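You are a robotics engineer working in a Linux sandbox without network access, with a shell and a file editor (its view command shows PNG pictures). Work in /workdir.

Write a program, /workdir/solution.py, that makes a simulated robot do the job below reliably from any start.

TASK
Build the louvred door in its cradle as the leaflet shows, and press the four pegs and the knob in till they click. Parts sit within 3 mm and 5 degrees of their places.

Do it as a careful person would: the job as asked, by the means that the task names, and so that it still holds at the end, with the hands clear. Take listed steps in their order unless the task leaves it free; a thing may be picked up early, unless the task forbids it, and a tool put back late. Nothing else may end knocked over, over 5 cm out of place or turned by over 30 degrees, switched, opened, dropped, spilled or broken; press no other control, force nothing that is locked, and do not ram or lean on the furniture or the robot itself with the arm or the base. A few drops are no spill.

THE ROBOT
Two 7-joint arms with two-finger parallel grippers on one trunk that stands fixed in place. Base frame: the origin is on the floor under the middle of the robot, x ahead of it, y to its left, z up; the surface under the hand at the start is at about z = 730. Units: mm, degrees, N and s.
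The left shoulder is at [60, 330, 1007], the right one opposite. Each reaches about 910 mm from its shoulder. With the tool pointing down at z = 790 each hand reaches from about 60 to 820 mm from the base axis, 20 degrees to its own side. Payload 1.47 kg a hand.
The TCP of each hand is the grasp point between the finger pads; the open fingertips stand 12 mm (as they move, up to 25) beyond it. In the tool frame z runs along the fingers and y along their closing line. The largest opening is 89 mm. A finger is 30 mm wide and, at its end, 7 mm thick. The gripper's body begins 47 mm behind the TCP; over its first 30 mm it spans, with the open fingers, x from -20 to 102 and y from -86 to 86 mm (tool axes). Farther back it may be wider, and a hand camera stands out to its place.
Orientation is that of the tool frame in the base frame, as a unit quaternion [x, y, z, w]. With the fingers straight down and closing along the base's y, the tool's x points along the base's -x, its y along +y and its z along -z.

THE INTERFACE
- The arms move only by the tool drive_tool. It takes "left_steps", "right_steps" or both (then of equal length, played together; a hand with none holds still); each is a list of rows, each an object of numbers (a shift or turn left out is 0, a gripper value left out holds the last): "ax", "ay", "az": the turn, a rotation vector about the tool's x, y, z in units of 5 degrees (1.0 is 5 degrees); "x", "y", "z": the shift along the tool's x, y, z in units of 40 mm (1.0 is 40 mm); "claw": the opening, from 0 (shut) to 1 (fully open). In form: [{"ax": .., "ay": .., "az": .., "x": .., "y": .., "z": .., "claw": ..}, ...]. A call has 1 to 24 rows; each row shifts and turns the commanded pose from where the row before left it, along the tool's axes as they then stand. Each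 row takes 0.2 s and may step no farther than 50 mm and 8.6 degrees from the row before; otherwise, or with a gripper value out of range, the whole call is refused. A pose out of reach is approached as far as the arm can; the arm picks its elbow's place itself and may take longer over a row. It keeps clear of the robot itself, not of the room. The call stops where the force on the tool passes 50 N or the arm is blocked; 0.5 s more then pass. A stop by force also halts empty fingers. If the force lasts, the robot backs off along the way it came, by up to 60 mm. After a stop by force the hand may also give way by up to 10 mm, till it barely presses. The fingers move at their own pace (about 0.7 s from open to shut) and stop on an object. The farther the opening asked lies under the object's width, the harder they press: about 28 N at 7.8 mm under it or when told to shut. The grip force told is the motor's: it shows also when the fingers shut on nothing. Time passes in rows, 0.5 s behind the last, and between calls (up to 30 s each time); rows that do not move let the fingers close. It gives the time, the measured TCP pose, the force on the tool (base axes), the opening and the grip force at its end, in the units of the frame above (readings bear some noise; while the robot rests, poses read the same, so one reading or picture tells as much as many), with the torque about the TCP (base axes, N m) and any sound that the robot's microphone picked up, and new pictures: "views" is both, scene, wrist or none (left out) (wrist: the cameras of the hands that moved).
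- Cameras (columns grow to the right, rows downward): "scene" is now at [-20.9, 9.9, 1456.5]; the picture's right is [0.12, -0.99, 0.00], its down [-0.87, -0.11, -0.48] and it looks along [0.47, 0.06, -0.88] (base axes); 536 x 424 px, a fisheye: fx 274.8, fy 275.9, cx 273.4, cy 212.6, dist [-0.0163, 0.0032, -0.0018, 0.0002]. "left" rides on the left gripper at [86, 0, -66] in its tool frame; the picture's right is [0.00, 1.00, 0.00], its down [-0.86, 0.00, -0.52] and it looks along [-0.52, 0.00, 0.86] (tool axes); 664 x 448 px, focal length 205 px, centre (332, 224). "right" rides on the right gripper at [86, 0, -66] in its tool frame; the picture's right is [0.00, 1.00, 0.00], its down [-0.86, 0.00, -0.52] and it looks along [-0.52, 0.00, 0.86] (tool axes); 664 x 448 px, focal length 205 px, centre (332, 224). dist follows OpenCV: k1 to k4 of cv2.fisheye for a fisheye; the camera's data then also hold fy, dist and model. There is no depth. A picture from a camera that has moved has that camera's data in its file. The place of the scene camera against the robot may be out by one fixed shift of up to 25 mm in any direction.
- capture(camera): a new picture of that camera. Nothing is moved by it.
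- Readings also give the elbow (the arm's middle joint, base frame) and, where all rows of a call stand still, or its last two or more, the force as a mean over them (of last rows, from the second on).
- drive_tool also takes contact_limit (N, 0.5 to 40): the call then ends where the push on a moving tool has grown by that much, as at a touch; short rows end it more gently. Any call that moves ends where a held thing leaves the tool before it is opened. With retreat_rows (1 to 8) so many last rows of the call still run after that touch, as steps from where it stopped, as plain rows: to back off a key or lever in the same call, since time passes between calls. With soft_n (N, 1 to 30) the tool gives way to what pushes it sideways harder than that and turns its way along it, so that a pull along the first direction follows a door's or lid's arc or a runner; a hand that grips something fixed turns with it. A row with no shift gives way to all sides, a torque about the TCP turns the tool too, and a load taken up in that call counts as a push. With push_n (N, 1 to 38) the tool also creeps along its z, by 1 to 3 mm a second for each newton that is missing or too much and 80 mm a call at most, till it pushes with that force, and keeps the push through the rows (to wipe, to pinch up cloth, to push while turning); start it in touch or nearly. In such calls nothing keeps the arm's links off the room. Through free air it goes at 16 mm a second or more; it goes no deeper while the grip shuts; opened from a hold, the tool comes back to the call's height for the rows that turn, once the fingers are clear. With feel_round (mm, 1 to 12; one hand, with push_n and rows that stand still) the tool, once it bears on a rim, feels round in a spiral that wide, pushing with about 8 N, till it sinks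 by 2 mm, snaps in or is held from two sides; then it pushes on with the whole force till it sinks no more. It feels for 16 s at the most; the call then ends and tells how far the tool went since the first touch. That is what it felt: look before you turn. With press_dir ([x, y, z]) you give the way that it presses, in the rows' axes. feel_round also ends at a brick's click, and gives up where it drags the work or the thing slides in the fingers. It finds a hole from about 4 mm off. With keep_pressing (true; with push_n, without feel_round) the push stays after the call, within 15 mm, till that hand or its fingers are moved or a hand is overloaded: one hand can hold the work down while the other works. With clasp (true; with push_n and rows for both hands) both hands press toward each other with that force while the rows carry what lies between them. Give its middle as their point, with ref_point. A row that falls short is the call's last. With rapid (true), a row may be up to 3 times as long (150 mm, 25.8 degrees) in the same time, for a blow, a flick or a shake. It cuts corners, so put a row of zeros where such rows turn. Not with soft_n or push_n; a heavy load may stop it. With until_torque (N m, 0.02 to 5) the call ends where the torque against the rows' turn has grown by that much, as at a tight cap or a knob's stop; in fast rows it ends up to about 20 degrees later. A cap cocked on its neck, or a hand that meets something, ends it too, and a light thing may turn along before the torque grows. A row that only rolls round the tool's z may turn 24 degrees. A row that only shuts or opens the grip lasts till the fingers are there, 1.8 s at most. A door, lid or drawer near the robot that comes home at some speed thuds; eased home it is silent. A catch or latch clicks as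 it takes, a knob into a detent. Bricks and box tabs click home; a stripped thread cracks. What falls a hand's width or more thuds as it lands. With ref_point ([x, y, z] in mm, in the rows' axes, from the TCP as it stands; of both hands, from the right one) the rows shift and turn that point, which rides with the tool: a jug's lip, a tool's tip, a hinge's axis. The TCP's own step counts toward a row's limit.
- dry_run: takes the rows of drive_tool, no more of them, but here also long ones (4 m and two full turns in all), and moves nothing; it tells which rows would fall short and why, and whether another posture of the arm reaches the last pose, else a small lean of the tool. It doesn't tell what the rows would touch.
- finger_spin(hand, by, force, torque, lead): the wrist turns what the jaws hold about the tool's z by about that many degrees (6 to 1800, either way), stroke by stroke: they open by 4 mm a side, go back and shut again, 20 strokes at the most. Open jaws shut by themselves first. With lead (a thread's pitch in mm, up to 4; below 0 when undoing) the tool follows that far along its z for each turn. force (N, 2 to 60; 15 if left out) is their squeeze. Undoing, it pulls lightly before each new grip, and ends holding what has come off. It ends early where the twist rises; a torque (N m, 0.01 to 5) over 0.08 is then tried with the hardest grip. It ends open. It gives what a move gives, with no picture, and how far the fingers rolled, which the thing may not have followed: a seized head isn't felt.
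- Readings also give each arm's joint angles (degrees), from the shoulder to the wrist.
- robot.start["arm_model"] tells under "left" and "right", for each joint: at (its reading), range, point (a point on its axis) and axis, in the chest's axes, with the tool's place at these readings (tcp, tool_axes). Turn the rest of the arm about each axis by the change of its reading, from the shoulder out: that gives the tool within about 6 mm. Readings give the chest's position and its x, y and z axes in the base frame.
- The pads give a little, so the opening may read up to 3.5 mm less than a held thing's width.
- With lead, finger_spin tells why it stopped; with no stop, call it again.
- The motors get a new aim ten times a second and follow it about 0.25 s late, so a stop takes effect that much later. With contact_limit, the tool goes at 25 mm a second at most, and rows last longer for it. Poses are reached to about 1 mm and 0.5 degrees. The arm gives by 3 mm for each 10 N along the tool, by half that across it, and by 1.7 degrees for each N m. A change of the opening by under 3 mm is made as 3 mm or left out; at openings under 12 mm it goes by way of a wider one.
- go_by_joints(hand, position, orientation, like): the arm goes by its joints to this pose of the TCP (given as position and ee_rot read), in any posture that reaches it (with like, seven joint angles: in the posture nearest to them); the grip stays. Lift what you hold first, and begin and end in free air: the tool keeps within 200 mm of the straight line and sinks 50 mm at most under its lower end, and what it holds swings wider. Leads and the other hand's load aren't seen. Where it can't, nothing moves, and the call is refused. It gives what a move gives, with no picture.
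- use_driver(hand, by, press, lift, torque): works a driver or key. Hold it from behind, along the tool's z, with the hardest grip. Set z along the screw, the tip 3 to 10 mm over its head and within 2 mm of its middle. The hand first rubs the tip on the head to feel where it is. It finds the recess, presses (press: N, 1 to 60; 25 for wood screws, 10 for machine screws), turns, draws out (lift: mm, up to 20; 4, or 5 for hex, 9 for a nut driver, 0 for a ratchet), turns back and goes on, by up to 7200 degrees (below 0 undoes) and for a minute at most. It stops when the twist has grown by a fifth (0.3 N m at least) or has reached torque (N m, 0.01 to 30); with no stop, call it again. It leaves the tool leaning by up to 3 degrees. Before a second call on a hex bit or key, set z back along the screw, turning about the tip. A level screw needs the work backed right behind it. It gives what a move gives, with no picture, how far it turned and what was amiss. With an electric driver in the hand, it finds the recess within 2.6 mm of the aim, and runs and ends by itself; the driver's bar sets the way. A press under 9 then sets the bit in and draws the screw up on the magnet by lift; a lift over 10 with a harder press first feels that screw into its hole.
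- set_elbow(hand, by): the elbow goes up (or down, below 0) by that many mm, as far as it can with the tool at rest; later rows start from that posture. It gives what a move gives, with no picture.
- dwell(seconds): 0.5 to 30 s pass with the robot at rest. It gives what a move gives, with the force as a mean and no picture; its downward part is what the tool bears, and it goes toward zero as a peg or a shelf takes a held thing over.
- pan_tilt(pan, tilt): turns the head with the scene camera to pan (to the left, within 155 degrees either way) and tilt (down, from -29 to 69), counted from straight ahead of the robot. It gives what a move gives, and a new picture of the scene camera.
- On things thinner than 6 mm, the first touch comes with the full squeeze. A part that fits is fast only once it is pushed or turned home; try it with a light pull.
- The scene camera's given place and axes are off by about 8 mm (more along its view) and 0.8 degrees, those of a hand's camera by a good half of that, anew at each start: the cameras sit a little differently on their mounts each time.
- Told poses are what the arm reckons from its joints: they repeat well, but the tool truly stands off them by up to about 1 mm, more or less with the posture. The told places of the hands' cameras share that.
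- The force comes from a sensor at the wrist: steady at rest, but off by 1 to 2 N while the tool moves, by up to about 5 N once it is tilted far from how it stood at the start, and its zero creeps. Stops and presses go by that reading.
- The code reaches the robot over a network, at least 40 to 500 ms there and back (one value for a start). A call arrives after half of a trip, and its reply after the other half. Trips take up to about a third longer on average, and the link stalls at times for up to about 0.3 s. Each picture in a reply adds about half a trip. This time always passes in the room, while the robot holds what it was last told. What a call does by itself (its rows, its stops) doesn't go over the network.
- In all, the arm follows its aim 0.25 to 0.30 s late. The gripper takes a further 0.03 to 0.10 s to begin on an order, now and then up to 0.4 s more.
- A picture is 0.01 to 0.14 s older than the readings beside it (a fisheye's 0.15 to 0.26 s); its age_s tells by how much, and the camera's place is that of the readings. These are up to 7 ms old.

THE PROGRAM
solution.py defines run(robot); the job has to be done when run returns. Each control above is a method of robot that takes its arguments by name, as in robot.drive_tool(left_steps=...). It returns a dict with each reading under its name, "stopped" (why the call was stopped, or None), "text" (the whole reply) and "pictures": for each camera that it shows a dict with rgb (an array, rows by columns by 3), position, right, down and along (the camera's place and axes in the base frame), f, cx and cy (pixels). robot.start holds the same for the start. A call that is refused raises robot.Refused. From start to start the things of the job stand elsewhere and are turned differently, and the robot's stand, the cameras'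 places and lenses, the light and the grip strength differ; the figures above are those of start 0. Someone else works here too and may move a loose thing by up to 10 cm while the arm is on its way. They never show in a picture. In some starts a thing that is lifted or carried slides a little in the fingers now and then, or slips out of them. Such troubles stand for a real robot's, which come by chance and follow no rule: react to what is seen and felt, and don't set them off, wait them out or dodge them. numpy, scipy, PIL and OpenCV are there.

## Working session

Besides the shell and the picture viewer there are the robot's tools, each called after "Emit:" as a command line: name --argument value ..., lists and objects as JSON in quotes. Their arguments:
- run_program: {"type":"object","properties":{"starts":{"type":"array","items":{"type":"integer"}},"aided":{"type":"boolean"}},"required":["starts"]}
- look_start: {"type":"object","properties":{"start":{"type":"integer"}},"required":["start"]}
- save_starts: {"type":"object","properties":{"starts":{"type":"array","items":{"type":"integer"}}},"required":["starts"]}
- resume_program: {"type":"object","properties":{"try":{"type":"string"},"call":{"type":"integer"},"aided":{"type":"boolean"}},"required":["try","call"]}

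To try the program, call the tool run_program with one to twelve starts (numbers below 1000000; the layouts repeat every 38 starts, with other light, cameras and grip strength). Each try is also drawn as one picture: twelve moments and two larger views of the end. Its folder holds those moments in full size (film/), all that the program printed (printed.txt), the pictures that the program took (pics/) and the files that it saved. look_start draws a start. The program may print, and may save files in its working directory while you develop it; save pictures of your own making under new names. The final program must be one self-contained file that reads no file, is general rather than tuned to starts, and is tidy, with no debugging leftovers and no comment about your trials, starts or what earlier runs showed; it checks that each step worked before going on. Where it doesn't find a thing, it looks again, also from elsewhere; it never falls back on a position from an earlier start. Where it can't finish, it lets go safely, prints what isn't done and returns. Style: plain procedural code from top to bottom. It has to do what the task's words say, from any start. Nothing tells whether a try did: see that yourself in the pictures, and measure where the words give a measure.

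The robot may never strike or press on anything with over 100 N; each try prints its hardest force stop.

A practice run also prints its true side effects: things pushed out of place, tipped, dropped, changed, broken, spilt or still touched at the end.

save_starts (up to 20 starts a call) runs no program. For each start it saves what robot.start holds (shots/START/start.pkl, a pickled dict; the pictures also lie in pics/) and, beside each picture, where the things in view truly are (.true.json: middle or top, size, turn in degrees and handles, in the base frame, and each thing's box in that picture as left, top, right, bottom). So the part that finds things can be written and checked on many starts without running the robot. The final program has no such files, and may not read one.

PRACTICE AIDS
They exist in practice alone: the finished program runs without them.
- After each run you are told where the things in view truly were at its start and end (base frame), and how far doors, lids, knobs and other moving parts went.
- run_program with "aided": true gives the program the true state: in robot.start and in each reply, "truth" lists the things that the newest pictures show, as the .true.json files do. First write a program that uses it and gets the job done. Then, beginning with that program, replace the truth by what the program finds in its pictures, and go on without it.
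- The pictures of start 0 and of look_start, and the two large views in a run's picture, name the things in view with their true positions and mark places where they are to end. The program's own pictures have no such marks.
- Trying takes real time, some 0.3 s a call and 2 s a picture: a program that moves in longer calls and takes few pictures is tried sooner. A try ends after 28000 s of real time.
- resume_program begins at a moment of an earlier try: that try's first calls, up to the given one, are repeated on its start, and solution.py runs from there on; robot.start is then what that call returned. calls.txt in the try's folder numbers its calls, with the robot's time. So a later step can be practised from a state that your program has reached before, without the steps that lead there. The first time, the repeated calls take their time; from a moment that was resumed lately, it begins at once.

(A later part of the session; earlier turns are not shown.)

View /workdir/viz/a.png

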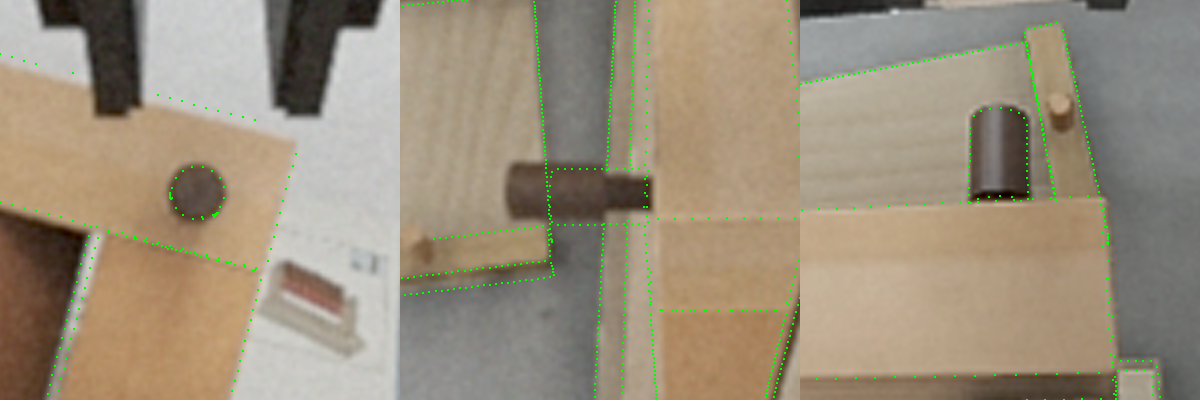

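```bash
cd /workdir && wc -l src/* && cat src/70_job*
```

```text
   86 src/10_head.py
  226 src/20_models.py
  188 src/30_vision.py
  339 src/40_find.py
  306 src/50_plan.py
  200 src/60_move.py
  386 src/70_job.py
 1731 total


# ---------------------------------------------------------------- picking and placing

def check_part(hand, part):
    """Looks at a part from close by and corrects its pose. Tells by how much."""
    views, before = [look(hand)], part['pose']
    blocks = [freedom([the(kind)], (3, 3, 0.7), (0.05, 0.05, 1)) for kind in FIXTURES[1:]]
    fit(views, [freedom([part], (3, 3, 0.7), 2)] + blocks, (5, 4, 2, 1.5))
    if part['kind'] == 'peg':
        turn_right_way(views, part)
    if merit(views, part) < 0.3:
        raise Trouble(f"the {part['kind']} is not where it was")
    return apart(part['kind'], part['pose'], before)


def pick(plan):
    """Takes a part as planned. Tells whether it did: one that lies a little differently needs a new plan."""
    hand, part = plan['hand'], plan['part']
    travel(hand, plan['posture'])
    set_opening(hand, plan['opening'])
    if check_part(hand, part) > 6:
        return False
    goal = part['pose'] @ plan['tool']
    glide_freely(hand, backed(goal, 22))
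    glide_freely(hand, backed(goal, 12), 5, 6)
    near_bench = clearance(hand_solids(shift(-2.5 * Z)[None] @ goal, plan['opening']), hard_solids(part))[0, :2].min() < 0
    if glide(hand, shift(-2.5 * near_bench * Z) @ goal, 3, 4) > 7:
        raise Trouble('the fingers were held up')
    set_opening(hand, 0)
    if not max(1, plan['width'] - 5) < reading(hand, 'grip_width') < plan['width'] + 2:
        raise Trouble(f"the {part['kind']} was missed")
    slack = inverse(tool_pose(hand)) @ goal
    grip = frame(turn(turn_of(slack[:3, :3]) * Y), slack[:3, 3] * (1, 0, 1)) @ inverse(plan['tool'])
    part.update(hand=hand, grip=grip, gripped=grip, taken=goal, pads=plan['pads'], width=plan['width'], origin=part['pose'])
    glide_freely(hand, shift(LIFT * Z) @ tool_pose(hand), 8)
    return True


def check_grip(part, views):
    """Works out how the held part sits in the fingers: it may have slid down in them, or swung about the pads."""
    kind, tool, pads = part['kind'], views[-1]['tool'], shift(part['pads'])
    views = [dict(view, tool=np.eye(4), edges=edge_map(view)) for view in views]
    downs = [np.degrees(np.arctan2(-T[2, 0], -T[2, 2])) for T in (part['taken'], tool)]
    slides = [0] if kind == 'slat' else range(0, 33, 2)     # a slat's slide hardly shows from the hand; it is felt
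    down, slide, swing = np.array(list(itertools.product(downs, slides, np.arange(-30, 30.1, 0.75)))).T
    moves = frame(turn(swing[:, None] * Y), slide[:, None] * (turn(down[:, None] * Y) @ Z))
    grips = pads @ moves @ inverse(pads) @ part['gripped']
    between = solids(shift(fingertip(part['width']) * Z), np.array([centred(24, 1, -34, -4)]))
    out = clearance(solids(grips, SHAPES[kind]['boxes']), between).min(1) > 0
    doubt = (0.15 + out) * (slide + abs(swing) > 0) + 0.02 * np.sqrt(abs(swing))
    chosen = [doubt.argmin(), apart(kind, grips, part['grip']).argmin()]
    for k in np.argsort(doubt / 2 - pose_scores(views, kind, grips, 200, False))[:200]:
        if len(chosen) < 8 and apart(kind, grips[chosen], grips[k]).min() > 3:
            chosen.append(k)
    tried, usual = [], agreement(views, dict(kind=kind, pose=part['gripped']))[1] / len(views) + 20
    for k in set(chosen):
        guess = dict(kind=kind, pose=grips[k])
        fit(views, [freedom([guess], (0.8, 0.2, 0.6), (0.3, 0.5, 0.4), pads)], (2.5, 1.5) if kind == 'slat' else (5, 4, 2, 1.5))
        hits, total = agreement(views, guess)
        tried.append(((hits - 0.35 * total) / usual - doubt[k], guess['pose']))
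    part['grip'] = max(tried, key=lambda pair: pair[0])[1]
    part['pose'] = tool @ part['grip']


def check_owner(view, owner):
    """Looks where the block or the door stands that a part is to go into."""
    level_door()
    things = [owner] if 'block' in owner['kind'] else [owner, the('cradle')]
    fit([view], [freedom([owner], 2, 0.3)] if 'block' in owner['kind'] else door_freedoms())
    if max(support([view], thing) for thing in things) < 0.25:
        raise Trouble(f"the {things[-1]['kind']} is not where it was")


def plan_placing(part, berths):
    """For a held part: a berth, with the way round that the part goes in, and the posture at a gate in front of it."""
    hand, kind = part['hand'], part['kind']
    grasp = dict(tool=inverse(part['grip'])[None], width=np.array([part['width']]), contact=np.zeros((1, 3)))
    legs, costs = (values[0] for values in place_options(part, grasp, berths))
    options = np.argsort(costs)[:min(6, np.isfinite(costs).sum())]
    if not len(options):
        return None
    chosen = [berths[k * len(berths) // len(costs)] for k in options]
    compass = turn(np.arange(0, 360, 22.5)[:, None] * Z) @ X
    ways = 45 * np.array([np.r_[compass, unit(compass + Z), [mouth_pose(berth, kind)[1]]] for berth in chosen])
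    path = shift(np.linspace(0, ways, 6, axis=2)) @ legs[options, 0][:, None, None]
    movers = solids(path, gripper_boxes(part['width'])), solids(path @ part['grip'], SHAPES[kind]['boxes'])
    gap = clearance(joined(movers), joined([hard_solids(), clutter_solids()])).min(-1)
    cost = costs[options, None] + np.exp(-gap / 3).sum(-1) + 4 * np.exp(-gap[..., -1] / 8) + ways[..., 0] / 200 + stretch(hand, path)
    i, j = np.unravel_index(np.argsort(cost, axis=None)[:50], cost.shape)
    q, effort = postures(hand, np.concatenate([path[i, j, -1:], legs[options[i]]], 1))
    k = (cost[i, j] + effort).argmin()
    if np.isfinite(cost[i, j][k] + effort[k]):
        mouth, way = mouth_pose(chosen[i[k]], kind)
        return dict(chosen[i[k]], turned=inverse(shift(STAND_OFF * way) @ mouth) @ legs[options[i[k]], 0] @ part['grip']), q[k]


def aim(part, berth, aside=(0, 0)):
    """The tool pose that puts the held part at a berth's mouth, and the direction out of the berth."""
    mouth, way = mouth_pose(berth, part['kind'])
    goal = mouth @ berth['turned'] @ inverse(part['grip'])
    along_pads = unit(np.cross(way, goal[:3, 1] + 0.01 * goal[:3, 0]))
    return shift(aside[0] * np.cross(along_pads, way) + aside[1] * along_pads) @ goal, way


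def misses(part, berth, aside=(0, 0)):
    """For two corners of the held part's leading end, the way from there to their places at the berth's mouth."""
    low, high = min(SHAPES[part['kind']]['boxes'], key=lambda box: box[0, 2])
    corners = apply(part['grip'] @ inverse(berth['turned']), np.array([low, [*high[:2], low[2]]]))
    return apply(aim(part, berth, aside)[0], corners) - apply(tool_pose(part['hand']), corners)


def depth_in(part, berth):
    return misses(part, berth).mean(0) @ aim(part, berth)[1]


def advance(part, berth, depth, step, limit):
    """Moves the held part along a berth's axis to this depth, or till it is pushed back."""
    way = (depth_in(part, berth) - depth) * aim(part, berth)[1]
    glide(part['hand'], shift(way) @ tool_pose(part['hand']), step, limit)


def come_in(part, berth):
    """Brings the held part from its gate to the berth, and looks at both on the way."""
    hand, views = part['hand'], []
    for share in (0.5, 1, 1):
        views.append(look(hand))
        check_grip(part, views)
        check_owner(views[-1], berth['owner'])
        goal, way = aim(part, berth)
        goal = shift(STAND_OFF * way) @ goal
        if len(views) < 3:
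            glide_freely(hand, shift((1 - share) * np.cross(np.cross(way, reading(hand, 'position') - goal[:3, 3]), way)) @ goal, 5, 6)


def line_up(part, berth, aside):
    """Brings the held part in line just short of the berth. The arm does not heed very small steps, so it nods."""
    hand, (goal, way) = part['hand'], aim(part, berth, aside)
    for count, height in enumerate((7, 4, 7, 4, 7, 4)):
        error = np.cross(np.cross(way, misses(part, berth, aside)), way)
        if count and norm(error).max() < 0.45 + 0.04 * count:
            break
        lag = (0.35 * bool(count)) * -error.mean(0)
        askew = not count or norm(error - error.mean(0)).max() > 0.3
        level = shift(misses(part, berth, aside).mean(0)) @ tool_pose(hand)
        if glide(hand, shift(height * way + lag) @ (goal if askew else level), 5, 5) > 3:
            break


def feel_slide(part, berth):
    """Sets the held part down beside its berth, to feel how far it has slid in the fingers."""
    goal, way = aim(part, berth)
    glide(part['hand'], shift(STAND_OFF * way - 5 * berth['owner']['pose'][:3, 0]) @ goal)
    advance(part, berth, 30, 3, 4)
    slid = shift(depth_in(part, berth) * way @ tool_pose(part['hand'])[:3, :3])
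    part.update(grip=slid @ part['grip'], gripped=slid @ part['gripped'])
    advance(part, berth, -STAND_OFF, 10, None)


def tap(part, berth, aside):
    """Tries to push the held part into its berth, this far aside of where it is seen. Tells whether it went in."""
    hand, force, push = part['hand'], FITS[part['kind']][2], berth['push']
    line_up(part, berth, aside)
    advance(part, berth, push + 2, 2, force)
    if 'stile' in part['kind'] and depth_in(part, berth) < push - 1.5:
        inward = -aim(part, berth)[1] @ tool_pose(hand)[:3, :3]
        command('drive_tool', **{hand + '_steps': [{}] * 3}, push_n=10, feel_round=3, press_dir=inward.tolist())
    elif 5 < depth_in(part, berth) < push - 1:
        advance(part, berth, push + 2, 2, 1.7 * force)
    return depth_in(part, berth) > push - (2.5 if 'stile' in part['kind'] else 1.5)


# Where to try in each round, aside of where the berth is seen: across the pads and along them, where the part may have swung.
TAPS = (((0, 0), (0, 0), (0, 1.7), (0, -1.7)), ((0, 0), (1.1, 0), (-1.1, 0), (0, 3.2), (0, -3.2)),
        ((0, 0), (1.1, -1.7), (-1.1, 1.7), (1.1, 1.7), (-1.1, -1.7)), ((0, 0), (0, 4.8), (0, -4.8), (2, 0), (-2, 0)))


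def insert(part, berth):
    """Lines the held part up by eye and feels it into its berth. After some misses it starts again from the gate."""
    hand, kind = part['hand'], part['kind']
    gate = tool_pose(hand)
    for taps in TAPS:
        come_in(part, berth)
        if kind == 'slat' and taps is not TAPS[0]:
            feel_slide(part, berth)
        for aside in taps[:1] if 'stile' in kind else taps:
            if tap(part, berth, aside):
                return
            if depth_in(part, berth) < -3:
                break
            advance(part, berth, -7, 10, None)
        advance(part, berth, -STAND_OFF, 10, None)
        glide_freely(hand, gate, 5, 6)
    raise Trouble(f'the {kind} would not go in')


def let_go(part):
    hand = part['hand']
    del part['grip']
    set_opening(hand, letting_go(part['width']))
    glide_freely(hand, backed(tool_pose(hand), HOVER), 12)


def place(part, berths):
    """Puts the held part into one of the berths. Tells which, or None if the way it is held suits none."""
    plan = plan_placing(part, berths)
    if plan:
        berth, posture = plan
        travel(part['hand'], posture)
        insert(part, berth)
        let_go(part)
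        return berth


def resting_places(kind):
    """The free berths in the blocks from which a part can be taken again with a better grip."""
    if kind not in STORES:
        return []
    block, poses = the(STORES[kind][0]), STORES[kind][1]
    depth, push = FITS[kind][:2]
    if kind == 'peg':
        poses, depth, push = [frame(turn(yaw * Z) @ turn(90 * Y), (0, y, 36)) for y in (-20, 50) for yaw in (0, 90, 270)], 0, 0
    others = solids_of([t for t in without(*held()) if t['kind'] in COUNTS])
    return [dict(owner=block, pose=pose, way=Z, depth=depth, push=push) for pose in poses
            if clearance(solids(block['pose'] @ pose, SHAPES[kind]['boxes']), others).min() > 8]


def put_down(part):
    """Frees the hand of a part: into its block if that can be done, else where it was taken."""
    berth = place(part, resting_places(part['kind'])) if resting_places(part['kind']) else None
    if berth:
        part['pose'] = berth['owner']['pose'] @ berth['pose']
        return
    goal = part['origin'] @ inverse(part['grip'])
    travel_to_any(part['hand'], (shift(LIFT * Z) @ goal)[None])
    glide(part['hand'], shift(-2 * Z) @ goal, 4, 5)
    let_go(part)


# ---------------------------------------------------------------- the door

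PINNED = turn(-90 * Y)
# The leaflet's steps: the part, its pose in the cradle's frame and the part that takes it.
STEPS = ([('hinge stile', shift((0, 0, 67)), 'cradle')]
         + [('rail', shift((0, y, 144)), 'hinge stile') for y in RAIL_Y[::-1]]
         + [('slat', frame(turn(SLANT * Z), (0, y, 138.3)), 'hinge stile') for y in SLAT_Y[::-1]]
         + [('knob stile', shift((0, 0, 221)), 'hinge stile')]
         + [('peg', frame(PINNED, (-13, y, z)), stile) for z, stile in ((216, 'knob stile'), (72, 'hinge stile')) for y in RAIL_Y]
         + [('knob', frame(PINNED, (-20.5, 0, 221 + KNOB_Z)), 'knob stile')])


def door_berth(kind, seat, owner):
    owner = the(owner)
    pose = inverse(owner.get('seat', np.eye(4))) @ seat
    return dict(owner=owner, pose=pose, way=pose[:3, 2], depth=FITS[kind][0], push=FITS[kind][1])


def check_seat(hand, part, seat):
    """Looks whether a part is in its seat. Tells how far it stands out of it."""
    views = [look(hand)]
    level_door()
    fit(views, door_freedoms())
    home, tried = the('cradle')['pose'] @ seat, []
    for proud in (0, 5, 10):
        part['pose'] = home @ shift(proud * Z)
        fit(views, [freedom([part], (0.5, 0.5, 3), 1, part['pose'])], (2, 1.5))
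        tried.append((merit(views, part), part['pose']))
    value, part['pose'] = max(tried, key=lambda pair: pair[0])
    if value < 0.25:
        raise Trouble(f"the {part['kind']} is not in its seat")
    return (inverse(home) @ part['pose'])[2, 3]


def press_home(part):
    """Pinches a peg or the knob against the back of the door till it clicks, since a push would move the cradle."""
    head = part['seat'] @ shift(SHAPES[part['kind']]['boxes'][..., 2].max() * Z)
    span = (34 if part['kind'] == 'peg' else 14) - head[0, 3]
    pads = [spin(yaw * Z) @ spin(90 * X) @ shift((aside, 0, lead - fingertip(span + 4)))
            for yaw in range(0, 360, 10) for aside in (-7, 0, 7) for lead in (8, 12, 16)]
    in_door = head @ shift(-span / 2 * Z) @ np.array(pads)
    level_door()
    closed, proud = the('cradle')['pose'] @ in_door, min(4, (89 - span) / 2 - 4) * (the('cradle')['pose'] @ head)[:3, 2]
    tools = shift(proud) @ closed
    cost = risk([(backed(tools, back), 89) for back in (0, 20, HOVER)] + [(closed, span + 6)], hard_solids(part))
    options = np.argsort(cost)[:min(80, np.isfinite(cost).sum())]
    plans = [postures(hand, np.stack([backed(tools[options], HOVER), tools[options]], 1)) for hand in HANDS]
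    total = np.array([cost[options] + effort + 0.6 * (hand != STATE['working']) for hand, (_, effort) in zip(HANDS, plans)])
    if not np.isfinite(total).any():
        raise Trouble(f"no way to press the {part['kind']}")
    h, k = np.unravel_index(total.argmin(), total.shape)
    hand = HANDS[h]
    set_opening(hand, 89)
    travel(hand, plans[h][0][k])
    check_seat(hand, part, part['seat'])
    goal = the('cradle')['pose'] @ in_door[options[k]]
    glide_freely(hand, backed(shift(proud) @ goal, 25))
    glide_freely(hand, shift(proud) @ goal, 4, 4.5)
    glide(hand, goal)
    clicked = 'heard' in set_opening(hand, 0)['text']
    width = reading(hand, 'grip_width')
    set_opening(hand, 89)
    glide_freely(hand, backed(tool_pose(hand), HOVER))
    if not clicked and not span - 5 < width < span - 1.5:
        raise Trouble(f"the {part['kind']} did not click")
    part['home'] = True


def best_plan(parts, berths):
    """A plan for the first of these parts that allows an easy one, or else the best there is."""
    plans = []
    for part in parts:
        plans += filter(None, [plan_transfer(part, berths)])
        if plans and plans[-1]['cost'] < EASY:
            break
    return min(plans, key=lambda plan: plan['cost'], default=None)


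def build_in(kind, seat, owner):
    """Brings a loose part of this kind into a seat, by way of its block if it cannot be gripped for that as it lies."""
    for _ in range(5):
        level_door()
        parts = sorted(loose(kind), key=lambda t: t['pose'][:3, 3] @ (0.2, -1, -3))
        if not parts:
            raise Trouble(f'no {kind} was found')
        berths = [door_berth(kind, seat, owner)]
        plan = direct = best_plan(parts, berths)
        if (not direct or direct['cost'] > EASY) and resting_places(kind):
            staged = best_plan(parts, resting_places(kind))
            plan = staged if staged and (not direct or staged['cost'] + 5 < direct['cost']) else direct
        if not plan:
            raise Trouble(f'no way to grip a {kind}')
        if not pick(plan):
            continue
        part = plan['part']
        if kind != 'slat':
            check_grip(part, [look(plan['hand'])])
        if plan is direct and place(part, berths):
            check_seat(plan['hand'], part, seat)
            part['seat'] = seat
            return
        put_down(part)
    raise Trouble(f'no {kind} could be brought to its seat')


def recover():
    """Frees the hands and finds everything anew."""
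    for part in held():
        put_down(part)
    if STATE['working']:
        hand = STATE['working']
        set_opening(hand, max(12.2, reading(hand, 'grip_width') + 6))
        glide(hand, backed(tool_pose(hand), 40), 5, 8)
    survey()


def do_step(kind, seat, owner):
    if not any(t['seat'] is seat for t in built()):
        if SHAPES[kind]['round'] and (not loose(kind) or kind == 'peg' and not STATE['looked closely']):
            survey_closely(kind)
        build_in(kind, seat, owner)
    for part in built():
        if SHAPES[part['kind']]['round'] and 'home' not in part:
            press_home(part)


def work(steps, prepare):
    troubles = 0
    while steps and troubles < 2:
        try:
            if prepare:
                prepare()
            do_step(*steps[0])
            steps, prepare = steps[1:], None
        except Trouble as trouble:
            print(f'{steps[0][0]}: {trouble}')
            troubles, prepare = troubles + 1, recover
    if steps:
        print('Not done:', ', '.join(kind for kind, _, _ in steps))
    park()


def run(robot):
    STATE.update(robot=robot, readings=robot.start, working='right')
    MOUNT.update({hand: CAMERA for hand in HANDS})
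    load_arms(robot.start)
    work(STEPS, survey)
```

```bash
cd /workdir && cat src/50_plan* src/60_move*
```

```text
# ---------------------------------------------------------------- arms and paths

ROOM = np.array([((150, -900, 600), (1100, 900, TABLE)), ((-200, -470, 600), (180, 470, 765)), centred(100, 100, 765, 1500),
                 ((-15, 255, 765), (135, 405, 1080)), ((-15, -405, 765), (135, -255, 1080))], float)
JOINT_RANGE = np.array([[-165, -75, -165, 40, -166, -85, -168], [165, 105, 165, 170, 166, 150, 168]])


def load_arms(start):
    chest = frame(np.array(start['chest axes']).T, start['chest position'])
    for hand in HANDS:
        at, axis, point, tcp, axes = (np.array(start['arm_model'][hand][key]) for key in ('at', 'axis', 'point', 'tcp', 'tool_axes'))
        ARM[hand] = dict(at=at, axis=unit(axis @ chest[:3, :3].T), point=apply(chest, point),
                         tool=chest @ frame(turn(turn_of(axes.T)), tcp))


def reading(hand, name):
    return np.array(STATE['readings'][f'{hand}_{name}'], float)


def tool_pose(hand):
    return frame(Rotation.from_quat(reading(hand, 'ee_rot')).as_matrix(), reading(hand, 'position'))


def other(hand):
    return HANDS[1 - HANDS.index(hand)]


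def held():
    return [t for t in THINGS if 'grip' in t]


def forward(hand, q):
    """For rows of joint angles: the tool's pose, each joint's axis and a point on that axis."""
    arm = ARM[hand]
    R = turn((q - arm['at'])[..., None] * arm['axis'])
    joints = frame(R, arm['point'] - (R @ arm['point'][..., None])[..., 0])
    links = np.stack(list(itertools.accumulate(joints.swapaxes(0, 1), np.matmul)), 1)
    axes = (links[..., :3, :3] @ arm['axis'][..., None])[..., 0]
    return links[:, -1] @ arm['tool'], axes, apply(links, arm['point'][:, None])[:, :, 0]


def solve(hand, goals, q, rounds, lever=300):
    """Joint angles near q that bring the tool to the goals, and what is left of the way, in mm at that lever."""
    for _ in range(rounds):
        tool, axes, points = forward(hand, q)
        turns = np.radians(turn_of(goals[:, :3, :3] @ tool[:, :3, :3].swapaxes(1, 2)))
        error = np.c_[goals[:, :3, 3] - tool[:, :3, 3], lever * turns]
        J = np.concatenate([np.cross(axes, tool[:, None, :3, 3] - points), lever * axes], 2)
        step = np.degrees(J @ np.linalg.solve(J.swapaxes(1, 2) @ J + 300 * np.eye(6), error[..., None]))[..., 0]
        q = q + step * 25 / np.maximum(abs(step).max(1, keepdims=True), 25)
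        q[:, 3] = np.clip(q[:, 3], *JOINT_RANGE[:, 3])
    return q, norm(error)


def arm_solids(hand, q):
    """The boxes of hand, forearm and load for rows of joint angles. The load may have slid down."""
    tool, _, points = forward(hand, q)
    parts = [solids(tool, gripper_boxes(float(reading(hand, 'grip_width')))),
             solids(line_frames(points[:, 3], points[:, 4], Z), np.array([centred(100, 100, 0, 400)]))]
    return joined(parts + [solids(shift(-slide * Z) @ tool @ t['grip'], SHAPES[t['kind']]['boxes'])
                           for t in held() if t['hand'] == hand for slide in (0, 18)])


def hard_solids(*ignored):
    return joined([solids_of(without(*ignored, *held())), solids(np.eye(4), ROOM)])


def clutter_solids():
    return solids(np.eye(4), np.reshape(CLUTTER, (-1, 2, 3)))


def strain(q):
    """A cost for postures that are twisted, near a joint's end or with the wrist straight."""
    margin = np.minimum(q - JOINT_RANGE[0], JOINT_RANGE[1] - q)
    cost = np.exp(-np.maximum(margin, 0) / 7).sum(1) * 3 + np.exp(-(q[:, 5] / 15) ** 2) + (q[:, 2] / 60) ** 2 + (q[:, 4] / 120) ** 2
    return np.where(margin.min(1) >= 0, cost, np.inf)


def postures(hand, legs):
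    """For each series of tool poses, the easiest posture in which to begin it, and its cost."""
    shoulder, way = ARM[hand]['point'][0], ARM[hand]['axis'][0, 2]
    wrist = apply(legs[:, 0], -247 * Z[None])[:, 0] - shoulder
    seeds = np.array([[-swivel, 0, swivel, 100, 0, 70, roll] for swivel in (0, -40, 40) for roll in (-90, 90)], float)
    q = (seeds + way * np.degrees(np.arctan2(wrist[:, 1], wrist[:, 0]))[:, None, None] * np.eye(7)[0]).reshape(-1, 7)
    goals = legs.repeat(len(seeds), 0)
    q = first = (solve(hand, goals[:, 0], q, 22)[0] + 180) % 360 - 180
    cost = np.zeros(len(q))
    for k in range(legs.shape[1]):
        q, error = solve(hand, goals[:, k], q, 5)
        cost = np.maximum(cost, np.where(error < 1, strain(q), np.inf))
        forearm = [part[..., 16:17, :, :] if part.ndim > 2 else part[16:17] for part in arm_solids(hand, q)]
        cost += np.where(clearance(forearm, hard_solids())[:, 0] < 12, np.inf, 0)
    cost = (cost + abs(first - reading(hand, 'joint angles')).max(1) / 400).reshape(len(legs), -1)
    return first.reshape(len(legs), -1, 7)[np.arange(len(legs)), cost.argmin(1)], cost.min(1)


def waypoints(hand, ends, scatter):
    """Postures above and behind the direct way between two postures."""
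    lifts = np.array([(0, 0, 45), (0, 0, 100), (0, 0, 170), (-60, 0, 30), (-60, 0, 130), (-130, 0, 80)])
    q = (ends[0] + np.array([0, 0.3, 0.7, 1])[:, None] * (ends[1] - ends[0])).repeat(len(lifts), 0)
    goals = shift(np.tile(lifts, (4, 1)) + RANDOM.normal(0, scatter, (len(q), 3))) @ forward(hand, q)[0]
    q = solve(hand, goals, q, 10, 80)[0]
    return q[np.isfinite(strain(q))]


def find_path(hand, goal):
    """The postures through which to go by joints, so that arm and load keep clear of everything."""
    ends = np.array([reading(hand, 'joint angles'), goal])
    frames, half = arm_solids(other(hand), reading(other(hand), 'joint angles')[None])
    avoid = joined([hard_solids(), clutter_solids(), (frames[0], half + 10)])
    end_solids = arm_solids(hand, ends)
    end_gaps, nodes = clearance(end_solids, avoid), ends

    def is_free(q, margin):
        movers, places = arm_solids(hand, q), forward(hand, q)[0][:, :3, 3]
        gone = norm(movers[0][:, None, :, :3, 3] - end_solids[0][..., :3, 3])
        needed = np.minimum(margin, (end_gaps - 1.5 + gone * (margin - 6) / 80).min(1))
        bulge = norm(places - np.linspace(places[0], places[-1], len(q))).max()
        sink = places[[0, -1], 2].min() - places[:, 2].min()
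        return bulge < 160 and sink < 35 and np.all(clearance(movers, avoid) >= needed)

    for margin, scatter in ((18, 0), (16, 40), (12, 60), (9, 80), (6, 80)):
        nodes = np.concatenate([nodes, waypoints(hand, ends, scatter)])
        nodes = np.array([q for k, q in enumerate(nodes) if k < 2 or is_free(q[None], margin)])
        turns = abs(nodes[:, None] - nodes)
        costs, passed = 1.3 + turns.max(2) / 55 + turns.sum(2) / 400, set()
        for _ in range(150):
            before, route = dijkstra(costs, indices=0, return_predecessors=True)[1], [1]
            while route[0] > 0:
                route.insert(0, before[route[0]])
            if route[0] < 0:
                break
            for a, b in set(zip(route, route[1:])) - passed:
                if not is_free(np.linspace(nodes[a], nodes[b], int(turns[a, b].max() / 1.5) + 3), margin):
                    costs[a, b] = costs[b, a] = np.inf
                    break
                passed.add((a, b))
            else:
                return nodes[route[1:]]
    raise Trouble('no free path')


# ---------------------------------------------------------------- grasps

# For each kind: how deep it sits in its seat, how deep it is pushed before it is let go, and with what force.
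FITS = {'hinge stile': (11.3, 11.3, 7), 'knob stile': (24, 24, 9), 'rail': (24, 13, 6), 'slat': (18, 9, 6),
        'peg': (22, 14, 4.5), 'knob': (10, 8, 4.5)}
HOVER, LIFT, STAND_OFF = 60, 48, 28
EASY = 12       # a plan that costs less than this is taken without looking for a better one
SIDEWAYS = frame(np.array([Z, X, Y]).T)


def grip_sites(kind):
    """Pairs of faces to hold a part by, as frames with y along the closing line, half sizes and contact points."""
    model, sites = SHAPES[kind], []
    for box in model['boxes'][-1:] if model['round'] else model['boxes']:
        for axes in [SIDEWAYS] if 'stile' in kind else [np.eye(4), spin(90 * Z)][:2 - model['round']]:
            half = abs((box[1] - box[0]) @ axes[:3, :3]) / 2
            across = [0] if model['round'] else np.arange(1 - half[0], half[0], 2)
            points = list(itertools.product(across, [0], np.arange(1 - half[2], half[2], 2)))
            sites.append((shift(box.mean(0)) @ axes, half, np.array(points), 18 if model['round'] else 4))
    if kind == 'peg':
        sites.append((spin(90 * X), np.array([6, 21, 6]), np.array([[1.5, 0, 0], [-1.5, 0, 0]]), 40))
    return sites


def grasps_of(kind):
    """The ways to hold a part: tool poses in its frame, with widths, openings, contact points and costs."""
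    if kind not in GRASPS:
        found, own = [], solids(np.eye(4), SHAPES[kind]['boxes'])
        for site, (hx, hy, hz), points, weight in grip_sites(kind):
            for tilt in range(0, 91, 15):
                across, along = 15.5 * turn(tilt * Z)[:2, 0]
                leads = {9, 12, 15, 22, 30, 42, 2 * hz - 3, 2 * hz - 1.2} if hz < 100 else set()
                leads = [lead for lead in leads if lead < 45] + [hz + along] * int(hz > 30)
                sinks = {hx - 1.2, hx - 4, 9 - hx, 1, 8, 15.5, round(2 * across - 2, 1)}
                tips = frame(turn((180 + tilt) * Y), [(across - sink, 0, hz - lead + along) for lead in leads for sink in sinks])
                local = apply(inverse(tips), points)
                touch = (abs(local[..., 0]) < 14) & (local[..., 2] < (-4 if SHAPES[kind]['round'] else -2.5)) & (local[..., 2] > -36)
                for tip, contact in zip(tips, touch):
                    if contact.sum() * weight < 60:
                        continue
                    middle = points[contact].mean(0)
                    spread = np.sqrt(np.mean(norm(points[contact] - middle) ** 2))
                    cost = 30 / np.sqrt(contact.sum() * weight) + 3 / (1 + spread) + abs(apply(inverse(tip), middle[None])[0, 0]) / 20
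                    for mirror, side, room in itertools.product((0 * X, X, Y, Z), (0, 180), (8, 3.5)):
                        mirrored = site @ spin(180 * mirror)
                        tool = mirrored @ tip @ spin(side * Z) @ shift(-fingertip(2 * hy) * Z)
                        found.append((tool, 2 * hy, 2 * (hy + room), apply(mirrored, middle[None])[0], cost + 4 / room))
        grasps = dict(zip(('tool', 'width', 'opening', 'contact', 'cost'), map(np.array, zip(*found))))
        gaps_to_part = clearance(hand_solids(grasps['tool'], grasps['width'] + 3), own)
        fine = (gaps_to_part[:, :6].min(1) > 1) & (gaps_to_part[:, 6:].min(1) > 4)
        for back in (15, 30):
            fine &= clearance(hand_solids(grasps['tool'] @ shift(-back * Z), grasps['opening']), own).min(1) > 2
        GRASPS[kind] = {key: value[fine] for key, value in grasps.items()}
    return GRASPS[kind]


def hand_solids(tools, widths):
    distinct_widths, index = np.unique(np.broadcast_to(widths, len(tools)), return_inverse=True)
    return solids(tools, np.reshape([gripper_boxes(width) for width in distinct_widths], (-1, 16, 2, 3))[index])


def risk(stops, hard):
    """A cost for bringing the hand to a series of stops, each given as tool poses and openings."""
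    shape_of_all, clutter = stops[0][0].shape[:-2], clutter_solids()
    tilt = np.degrees(np.arccos(np.clip(-stops[0][0][..., 2, 2], -1, 1))).ravel()
    worst = np.where(tilt < 92, 0, np.inf)
    for tools, widths in stops:
        live = np.flatnonzero(np.isfinite(worst))
        boxes = hand_solids(tools.reshape(-1, 4, 4)[live], np.broadcast_to(widths, shape_of_all).ravel()[live])
        gap = clearance(boxes, hard, 14)
        fingers, body = gap[:, :4].min(1), gap[:, 4:].min(1)
        free = (fingers > 0.3) & (body > 2.5)
        to_clutter = clearance((boxes[0][free], boxes[1][free]), clutter, 14).min(1)
        cost = 2 * np.exp(-fingers[free] / 2) + 5 * np.exp(-body[free] / 4) + 5 * np.exp(-np.maximum(to_clutter, -6) / 5)
        worst[live[free]], worst[live[~free]] = np.maximum(worst[live[free]], cost), np.inf
    return (worst + (tilt / 60) ** 2).reshape(shape_of_all)


def backed(tools, distance):
    return tools @ shift(-distance * Z)


def equivalents(kind, pose):
    """The poses that a part cannot be told from; a round one is rolled with its x or z axis upward first."""
    if not SHAPES[kind]['round']:
        return pose @ SHAPES[kind]['flips']
    roll = np.degrees(np.arctan2(pose[2, 1], pose[2, 0]))
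    return pose @ spin((roll + np.arange(0, 360, 15))[:, None] * Z)


def sagging(kind, grasps, poses):
    """A cost for holding a part off its middle, for each grasp and pose of the part."""
    volume = np.prod(SHAPES[kind]['boxes'][:, 1] - SHAPES[kind]['boxes'][:, 0], axis=1).sum()
    return norm((poses[:, :3, :3] @ grasps['contact'].T)[:, :2].transpose(2, 0, 1)) * volume / 6e6


def letting_go(width):
    return np.maximum(12.2, width + 6)


def pick_options(part, grasps):
    """For each grasp and each equivalent pose of the part: the tool poses of the pick and their cost."""
    poses = equivalents(part['kind'], part['pose'])[:None if SHAPES[part['kind']]['round'] else 1]
    tools, opening = poses @ grasps['tool'][:, None], grasps['opening'][:, None]
    stops = [(backed(tools, back), opening) for back in (0, 20, HOVER)] + [(tools, grasps['width'][:, None])]
    cost = risk(stops, hard_solids(part)) + sagging(part['kind'], grasps, poses)
    return np.stack([backed(tools, HOVER), tools, shift(LIFT * Z) @ tools], 2), cost


def mouth_pose(berth, kind):
    """The pose of a part that is about to enter a berth, and the direction out of it."""
    base = berth['owner']['pose']
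    way = base[:3, :3] @ berth['way']
    return shift(berth['depth'] * way) @ base @ berth['pose'], way


def place_options(part, grasps, berths):
    """For each grasp and each way into the berths: the tool poses of the placing and their cost."""
    kind, legs, costs = part['kind'], [], []
    for berth in berths:
        mouth, way = mouth_pose(berth, kind)
        poses = equivalents(kind, mouth)
        tools, opening = poses @ grasps['tool'][:, None], letting_go(grasps['width'])[:, None]
        before, inside = shift(STAND_OFF * way) @ tools, shift(-berth['push'] * way) @ tools
        stops = [(backed(inside, back), opening) for back in (0, 20, HOVER)] + [(before, grasps['width'][:, None])]
        sight = unit(poses[:, :3, 3] - (tools @ CAMERA)[..., :3, 3]) @ way
        costs.append(risk(stops, hard_solids(part)) + sagging(kind, grasps, poses) + 1.5 * (1 + sight) * (berth['depth'] > 0))
        legs.append(np.stack([before, inside, backed(inside, HOVER)], 2))
    return np.concatenate(legs, 1), np.concatenate(costs, 1)


def stretch(hand, legs):
    """A quick guess at the cost of reaching tool poses."""
    distance = norm(backed(legs, 247)[..., :3, 3] - ARM[hand]['point'][0]).max(-1)
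    return np.where(distance < 715, np.exp((distance - 690) / 40), np.inf)


def plan_transfer(part, berths, hands=HANDS):
    """The best hand and grasp that can both pick a part and put it into one of the berths, or None."""
    grasps = grasps_of(part['kind'])
    picks, pick_costs = pick_options(part, grasps)
    usable = np.isfinite(pick_costs.min(1))
    grasps, picks, pick_costs = {key: value[usable] for key, value in grasps.items()}, picks[usable], pick_costs[usable]
    places, place_costs = place_options(part, grasps, berths)
    turned = np.unique(grasps['tool'][:, :3, :3].round(2) + 0, axis=0, return_inverse=True)[1].ravel()
    best = None
    for hand in hands:
        total = (grasps['cost'][:, None] + pick_costs + stretch(hand, picks))[:, :, None] + (place_costs + stretch(hand, places))[:, None]
        g, i, j = np.unravel_index(np.argsort(total, axis=None)[:np.isfinite(total).sum()], total.shape)
        if not len(g):
            continue
        chosen = np.sort(np.unique(np.c_[turned[g], i, j][:20000], axis=0, return_index=True)[1])[:80]
        g, i, j = g[chosen], i[chosen], j[chosen]
        q, effort = postures(hand, np.concatenate([picks[g, i], places[g, j]]))
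        change = abs(q[:len(g)] - q[len(g):]).max(1) / 300 + 0.6 * (hand != STATE.get('working', hand))
        cost = total[g, i, j] + effort[:len(g)] + effort[len(g):] + change
        k = cost.argmin()
        if cost[k] < (best['cost'] if best else np.inf):
            best = dict(part=part, hand=hand, posture=q[k], cost=cost[k], tool=inverse(part['pose']) @ picks[g[k], i[k], 1],
                        pads=apply(inverse(grasps['tool'][g[k]]), grasps['contact'][g[k], None])[0],
                        width=grasps['width'][g[k]], opening=grasps['opening'][g[k]], place=places[g[k], j[k], 0])
    return best


# ---------------------------------------------------------------- moving and looking

def command(name, **arguments):
    """Gives the robot an order and keeps its readings. A held part follows the hand."""
    robot = STATE['robot']
    try:
        reply = STATE['readings'] = getattr(robot, name)(**arguments)
    except robot.Refused as refusal:
        raise Trouble(f'{name} was refused: {refusal}') from refusal
    for part in held():
        part['pose'] = tool_pose(part['hand']) @ part['grip']
        if reading(part['hand'], 'grip_width') < max(1, part['width'] - 6):
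            del part['grip']
            raise Trouble(f"the {part['kind']} slipped out")
    return reply


def glide(hand, goal, step=25, limit=None):
    """Moves the tool straight to a pose, with a limit only till it is pushed back that hard. Tells how far it fell short."""
    relative = inverse(tool_pose(hand)) @ goal
    way, rotation = relative[:3, 3], turn_of(relative[:3, :3])
    count = int(min(24, 1 + max(norm(way) / step, norm(rotation) / 5)))
    shifts = way @ turn(np.arange(count)[:, None] * rotation / count)
    rows = [dict(zip(('x', 'y', 'z', 'ax', 'ay', 'az'), (np.r_[s / 40, rotation / 5] / count).tolist())) for s in shifts]
    command('drive_tool', **{hand + '_steps': rows}, **({'contact_limit': limit} if limit else {}))
    return norm(reading(hand, 'position') - goal[:3, 3])


def glide_freely(hand, goal, step=25, limit=None):
    if glide(hand, goal, step, limit) > 7:
        raise Trouble('the hand was held up')


def set_opening(hand, width):
    return command('drive_tool', **{hand + '_steps': [{'claw': min(1, float(width) / 89)}]})


def travel(hand, posture):
    """Takes an arm to a posture round all that is known, once the other arm is out of the way."""
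    if STATE.get('working') == other(hand):
        park()
    STATE['working'] = hand
    for q in find_path(hand, posture):
        goal = forward(hand, q[None])[0][0]
        command('go_by_joints', hand=hand, position=goal[:3, 3].tolist(), like=q.tolist(),
                orientation=Rotation.from_matrix(goal[:3, :3]).as_quat().tolist())
        if norm(reading(hand, 'position') - goal[:3, 3]) > 10:
            raise Trouble('the arm was held up')


def travel_to_any(hand, tools):
    """Takes the tool to whichever of these poses is easiest to reach."""
    q, cost = postures(hand, tools[:, None])
    if not np.isfinite(cost).any():
        raise Trouble('out of reach')
    travel(hand, q[(cost + abs(q - reading(hand, 'joint angles')).max(1) / 100).argmin()])


def park():
    hand = STATE.get('working')
    if hand:
        side = 1 if hand == 'left' else -1
        travel_to_any(hand, frame(pointing(60 * side), (300, 480 * side, 1130))[None])
        STATE['working'] = None


def look(hand):
    reply = command('drive_tool', **{hand + '_steps': [{}]}, views='wrist')
    return make_view(hand, reply['pictures'][hand], reply)


# Where each hand's camera stands to see the whole bench: x, y and the tool's yaw.
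LOOKOUTS = {'left': ((300, 330, 25), (300, 130, 25), (450, 130, 25), (450, 330, 25), (430, 120, 90), (560, 200, 160)),
            'right': ((280, -240, -25), (280, -20, -25), (470, -20, -25), (470, -240, -25), (400, 0, -90), (560, -100, -160))}


def look_over_bench(scatter):
    """Pictures of the whole bench, taken from above all that may stand on it."""
    views, CLUTTER[:] = [], [((200, -700, TABLE), (1000, 700, 975))]
    for hand in HANDS:
        set_opening(hand, 0)
        for x, y, yaw in LOOKOUTS[hand]:
            place = np.array([x, y, 1100]) + RANDOM.uniform(-scatter, scatter, 3) * (1, 1, 0)
            travel_to_any(hand, (frame(pointing(yaw, -15), place) @ shift(-CAMERA[:3, 3]))[None])
            views.append(look(hand))
    return views


def look_closely(points, height):
    """Pictures from straight above each of these points, by the hand on their side, as low as is safe."""
    hand, views = HANDS[int(points[:, 1].mean() < 100)], []
    set_opening(hand, 0)
    for point in points:
        for rise in (0, 50, 100, 200):
            place = point * (1, 1, 0) + (height + rise) * Z
            tools = frame([pointing(yaw, -10) for yaw in range(0, 360, 45)], place) @ shift(-CAMERA[:3, 3])
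            tools = tools[clearance(hand_solids(tools, 0), joined([hard_solids(), clutter_solids()])).min(1) > 19]
            if len(tools) and np.isfinite(postures(hand, tools[:, None])[1]).any():
                travel_to_any(hand, tools)
                views.append(look(hand))
                break
    return views


# ---------------------------------------------------------------- keeping track of things

def built():
    return [t for t in THINGS if 'seat' in t]


def loose(kind):
    return [t for t in all_of(kind) if 'seat' not in t]


def level_door():
    """Sets the cradle flat on the bench and what is built into its seats."""
    cradle = the('cradle')
    cradle['pose'] = upright(cradle['pose'], TABLE)
    for part in built():
        part['pose'] = cradle['pose'] @ part['seat']


def door_freedoms(shifts=2):
    play = [freedom([t], 0.25, 0.08) if 'stile' in t['kind'] else freedom([t], 0.5, 0.6) for t in built()]
    return [freedom([the('cradle')] + built(), shifts, 0.25)] + play


def fit_all(views, calibrate=False):
    door, others = door_freedoms(), without(the('cradle'), *built(), *all_of('rack'))
    free = door + [freedom([t], (5, 5, 0.7), (0.05, 0.05, 2) if t['kind'] in FIXTURES else 2) for t in others]
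    fingers = [freedom(sum(map(fingers_in, views), []), 1e-3, 1e-3)] if calibrate else []
    fit(views, free + fingers, calibrate=calibrate)


def find_fixtures(views, calibration=None):
    """Keeps the cradle and blocks where the pictures still show them, and looks for them otherwise."""
    for kind in FIXTURES:
        for fixture in all_of(kind):
            fit(views, door_freedoms(5) if kind == 'cradle' else [freedom([fixture], (5, 5, 0.1), (0.02, 0.02, 3))])
            if support(views, fixture) < 0.55:
                THINGS[:] = without(fixture)
        search(views, kind, 1 - len(all_of(kind)), 0.3)
        if not all_of(kind):
            raise Trouble(f'the {kind} was not found')
        level_door()
        if calibration:
            fit_all(calibration, calibrate=True)


def find_parts(views, kinds):
    for kind in kinds:
        if kind in STORES and len(all_of(kind)) < COUNTS[kind]:
            take_stock(views, [kind])
        search(views, kind, COUNTS[kind] - len(all_of(kind)), 0.42)
    for stile in loose('hinge stile') + loose('knob stile'):
        if stile['pose'][:3, 0] @ the('cradle')['pose'][:3, 0] < 0:
            stile['pose'] = stile['pose'] @ spin(180 * Z)


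def survey():
    """Finds everything anew. The first time it also finds how the cameras sit."""
    park()
    views, first = look_over_bench(0 if not THINGS else 30), not GREY
    THINGS[:] = [t for t in THINGS if 'seat' in t or t['kind'] in FIXTURES + ('rack',)]
    if first:
        start = STATE['robot'].start
        opened = [make_view(hand, start['pictures'][hand], start) for hand in HANDS]
        calibrate_on_fingers(opened + views[::3])
        for view in views:
            mask_hand(view)
    find_fixtures(views, first and views + opened)
    if first:
        measure_grey(views)
    take_stock(views, STORES)
    if first:
        fit_all(views + opened, calibrate=True)
    find_parts(views, COUNTS)
    stiles = loose('hinge stile') + loose('knob stile')
    if len(stiles) == 2 and not all_of('rack'):
        THINGS.append(dict(kind='rack', pose=upright((stiles[0]['pose'] + stiles[1]['pose']) / 2, TABLE)))
    map_clutter(views)
    STATE['looked closely'] = False


def survey_closely(kind):
    """Looks for small parts from close by: round their block, and then farther afield while none is found."""
    ring = np.array([(x, y * side, 0) for x, side in ((-1, 1), (1, -1)) for y in (1, 0, -1)])
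    block, cradle = the('rail block')['pose'], the('cradle')['pose']
    THINGS[:] = without(*loose(kind))
    for points in (apply(block, ring * (95, 120, 0)), apply(cradle, ring * (45, 150, 0) - 130 * X),
                   apply(block, ring * (45, 170, 0) + 220 * X), apply(cradle, ring * (45, 150, 0) - 260 * X)):
        views = look_closely(points, TABLE + 200)
        level_door()
        fit_all(views)
        find_parts(views, [kind])
        if loose(kind):
            break
    STATE['looked closely'] = True
```

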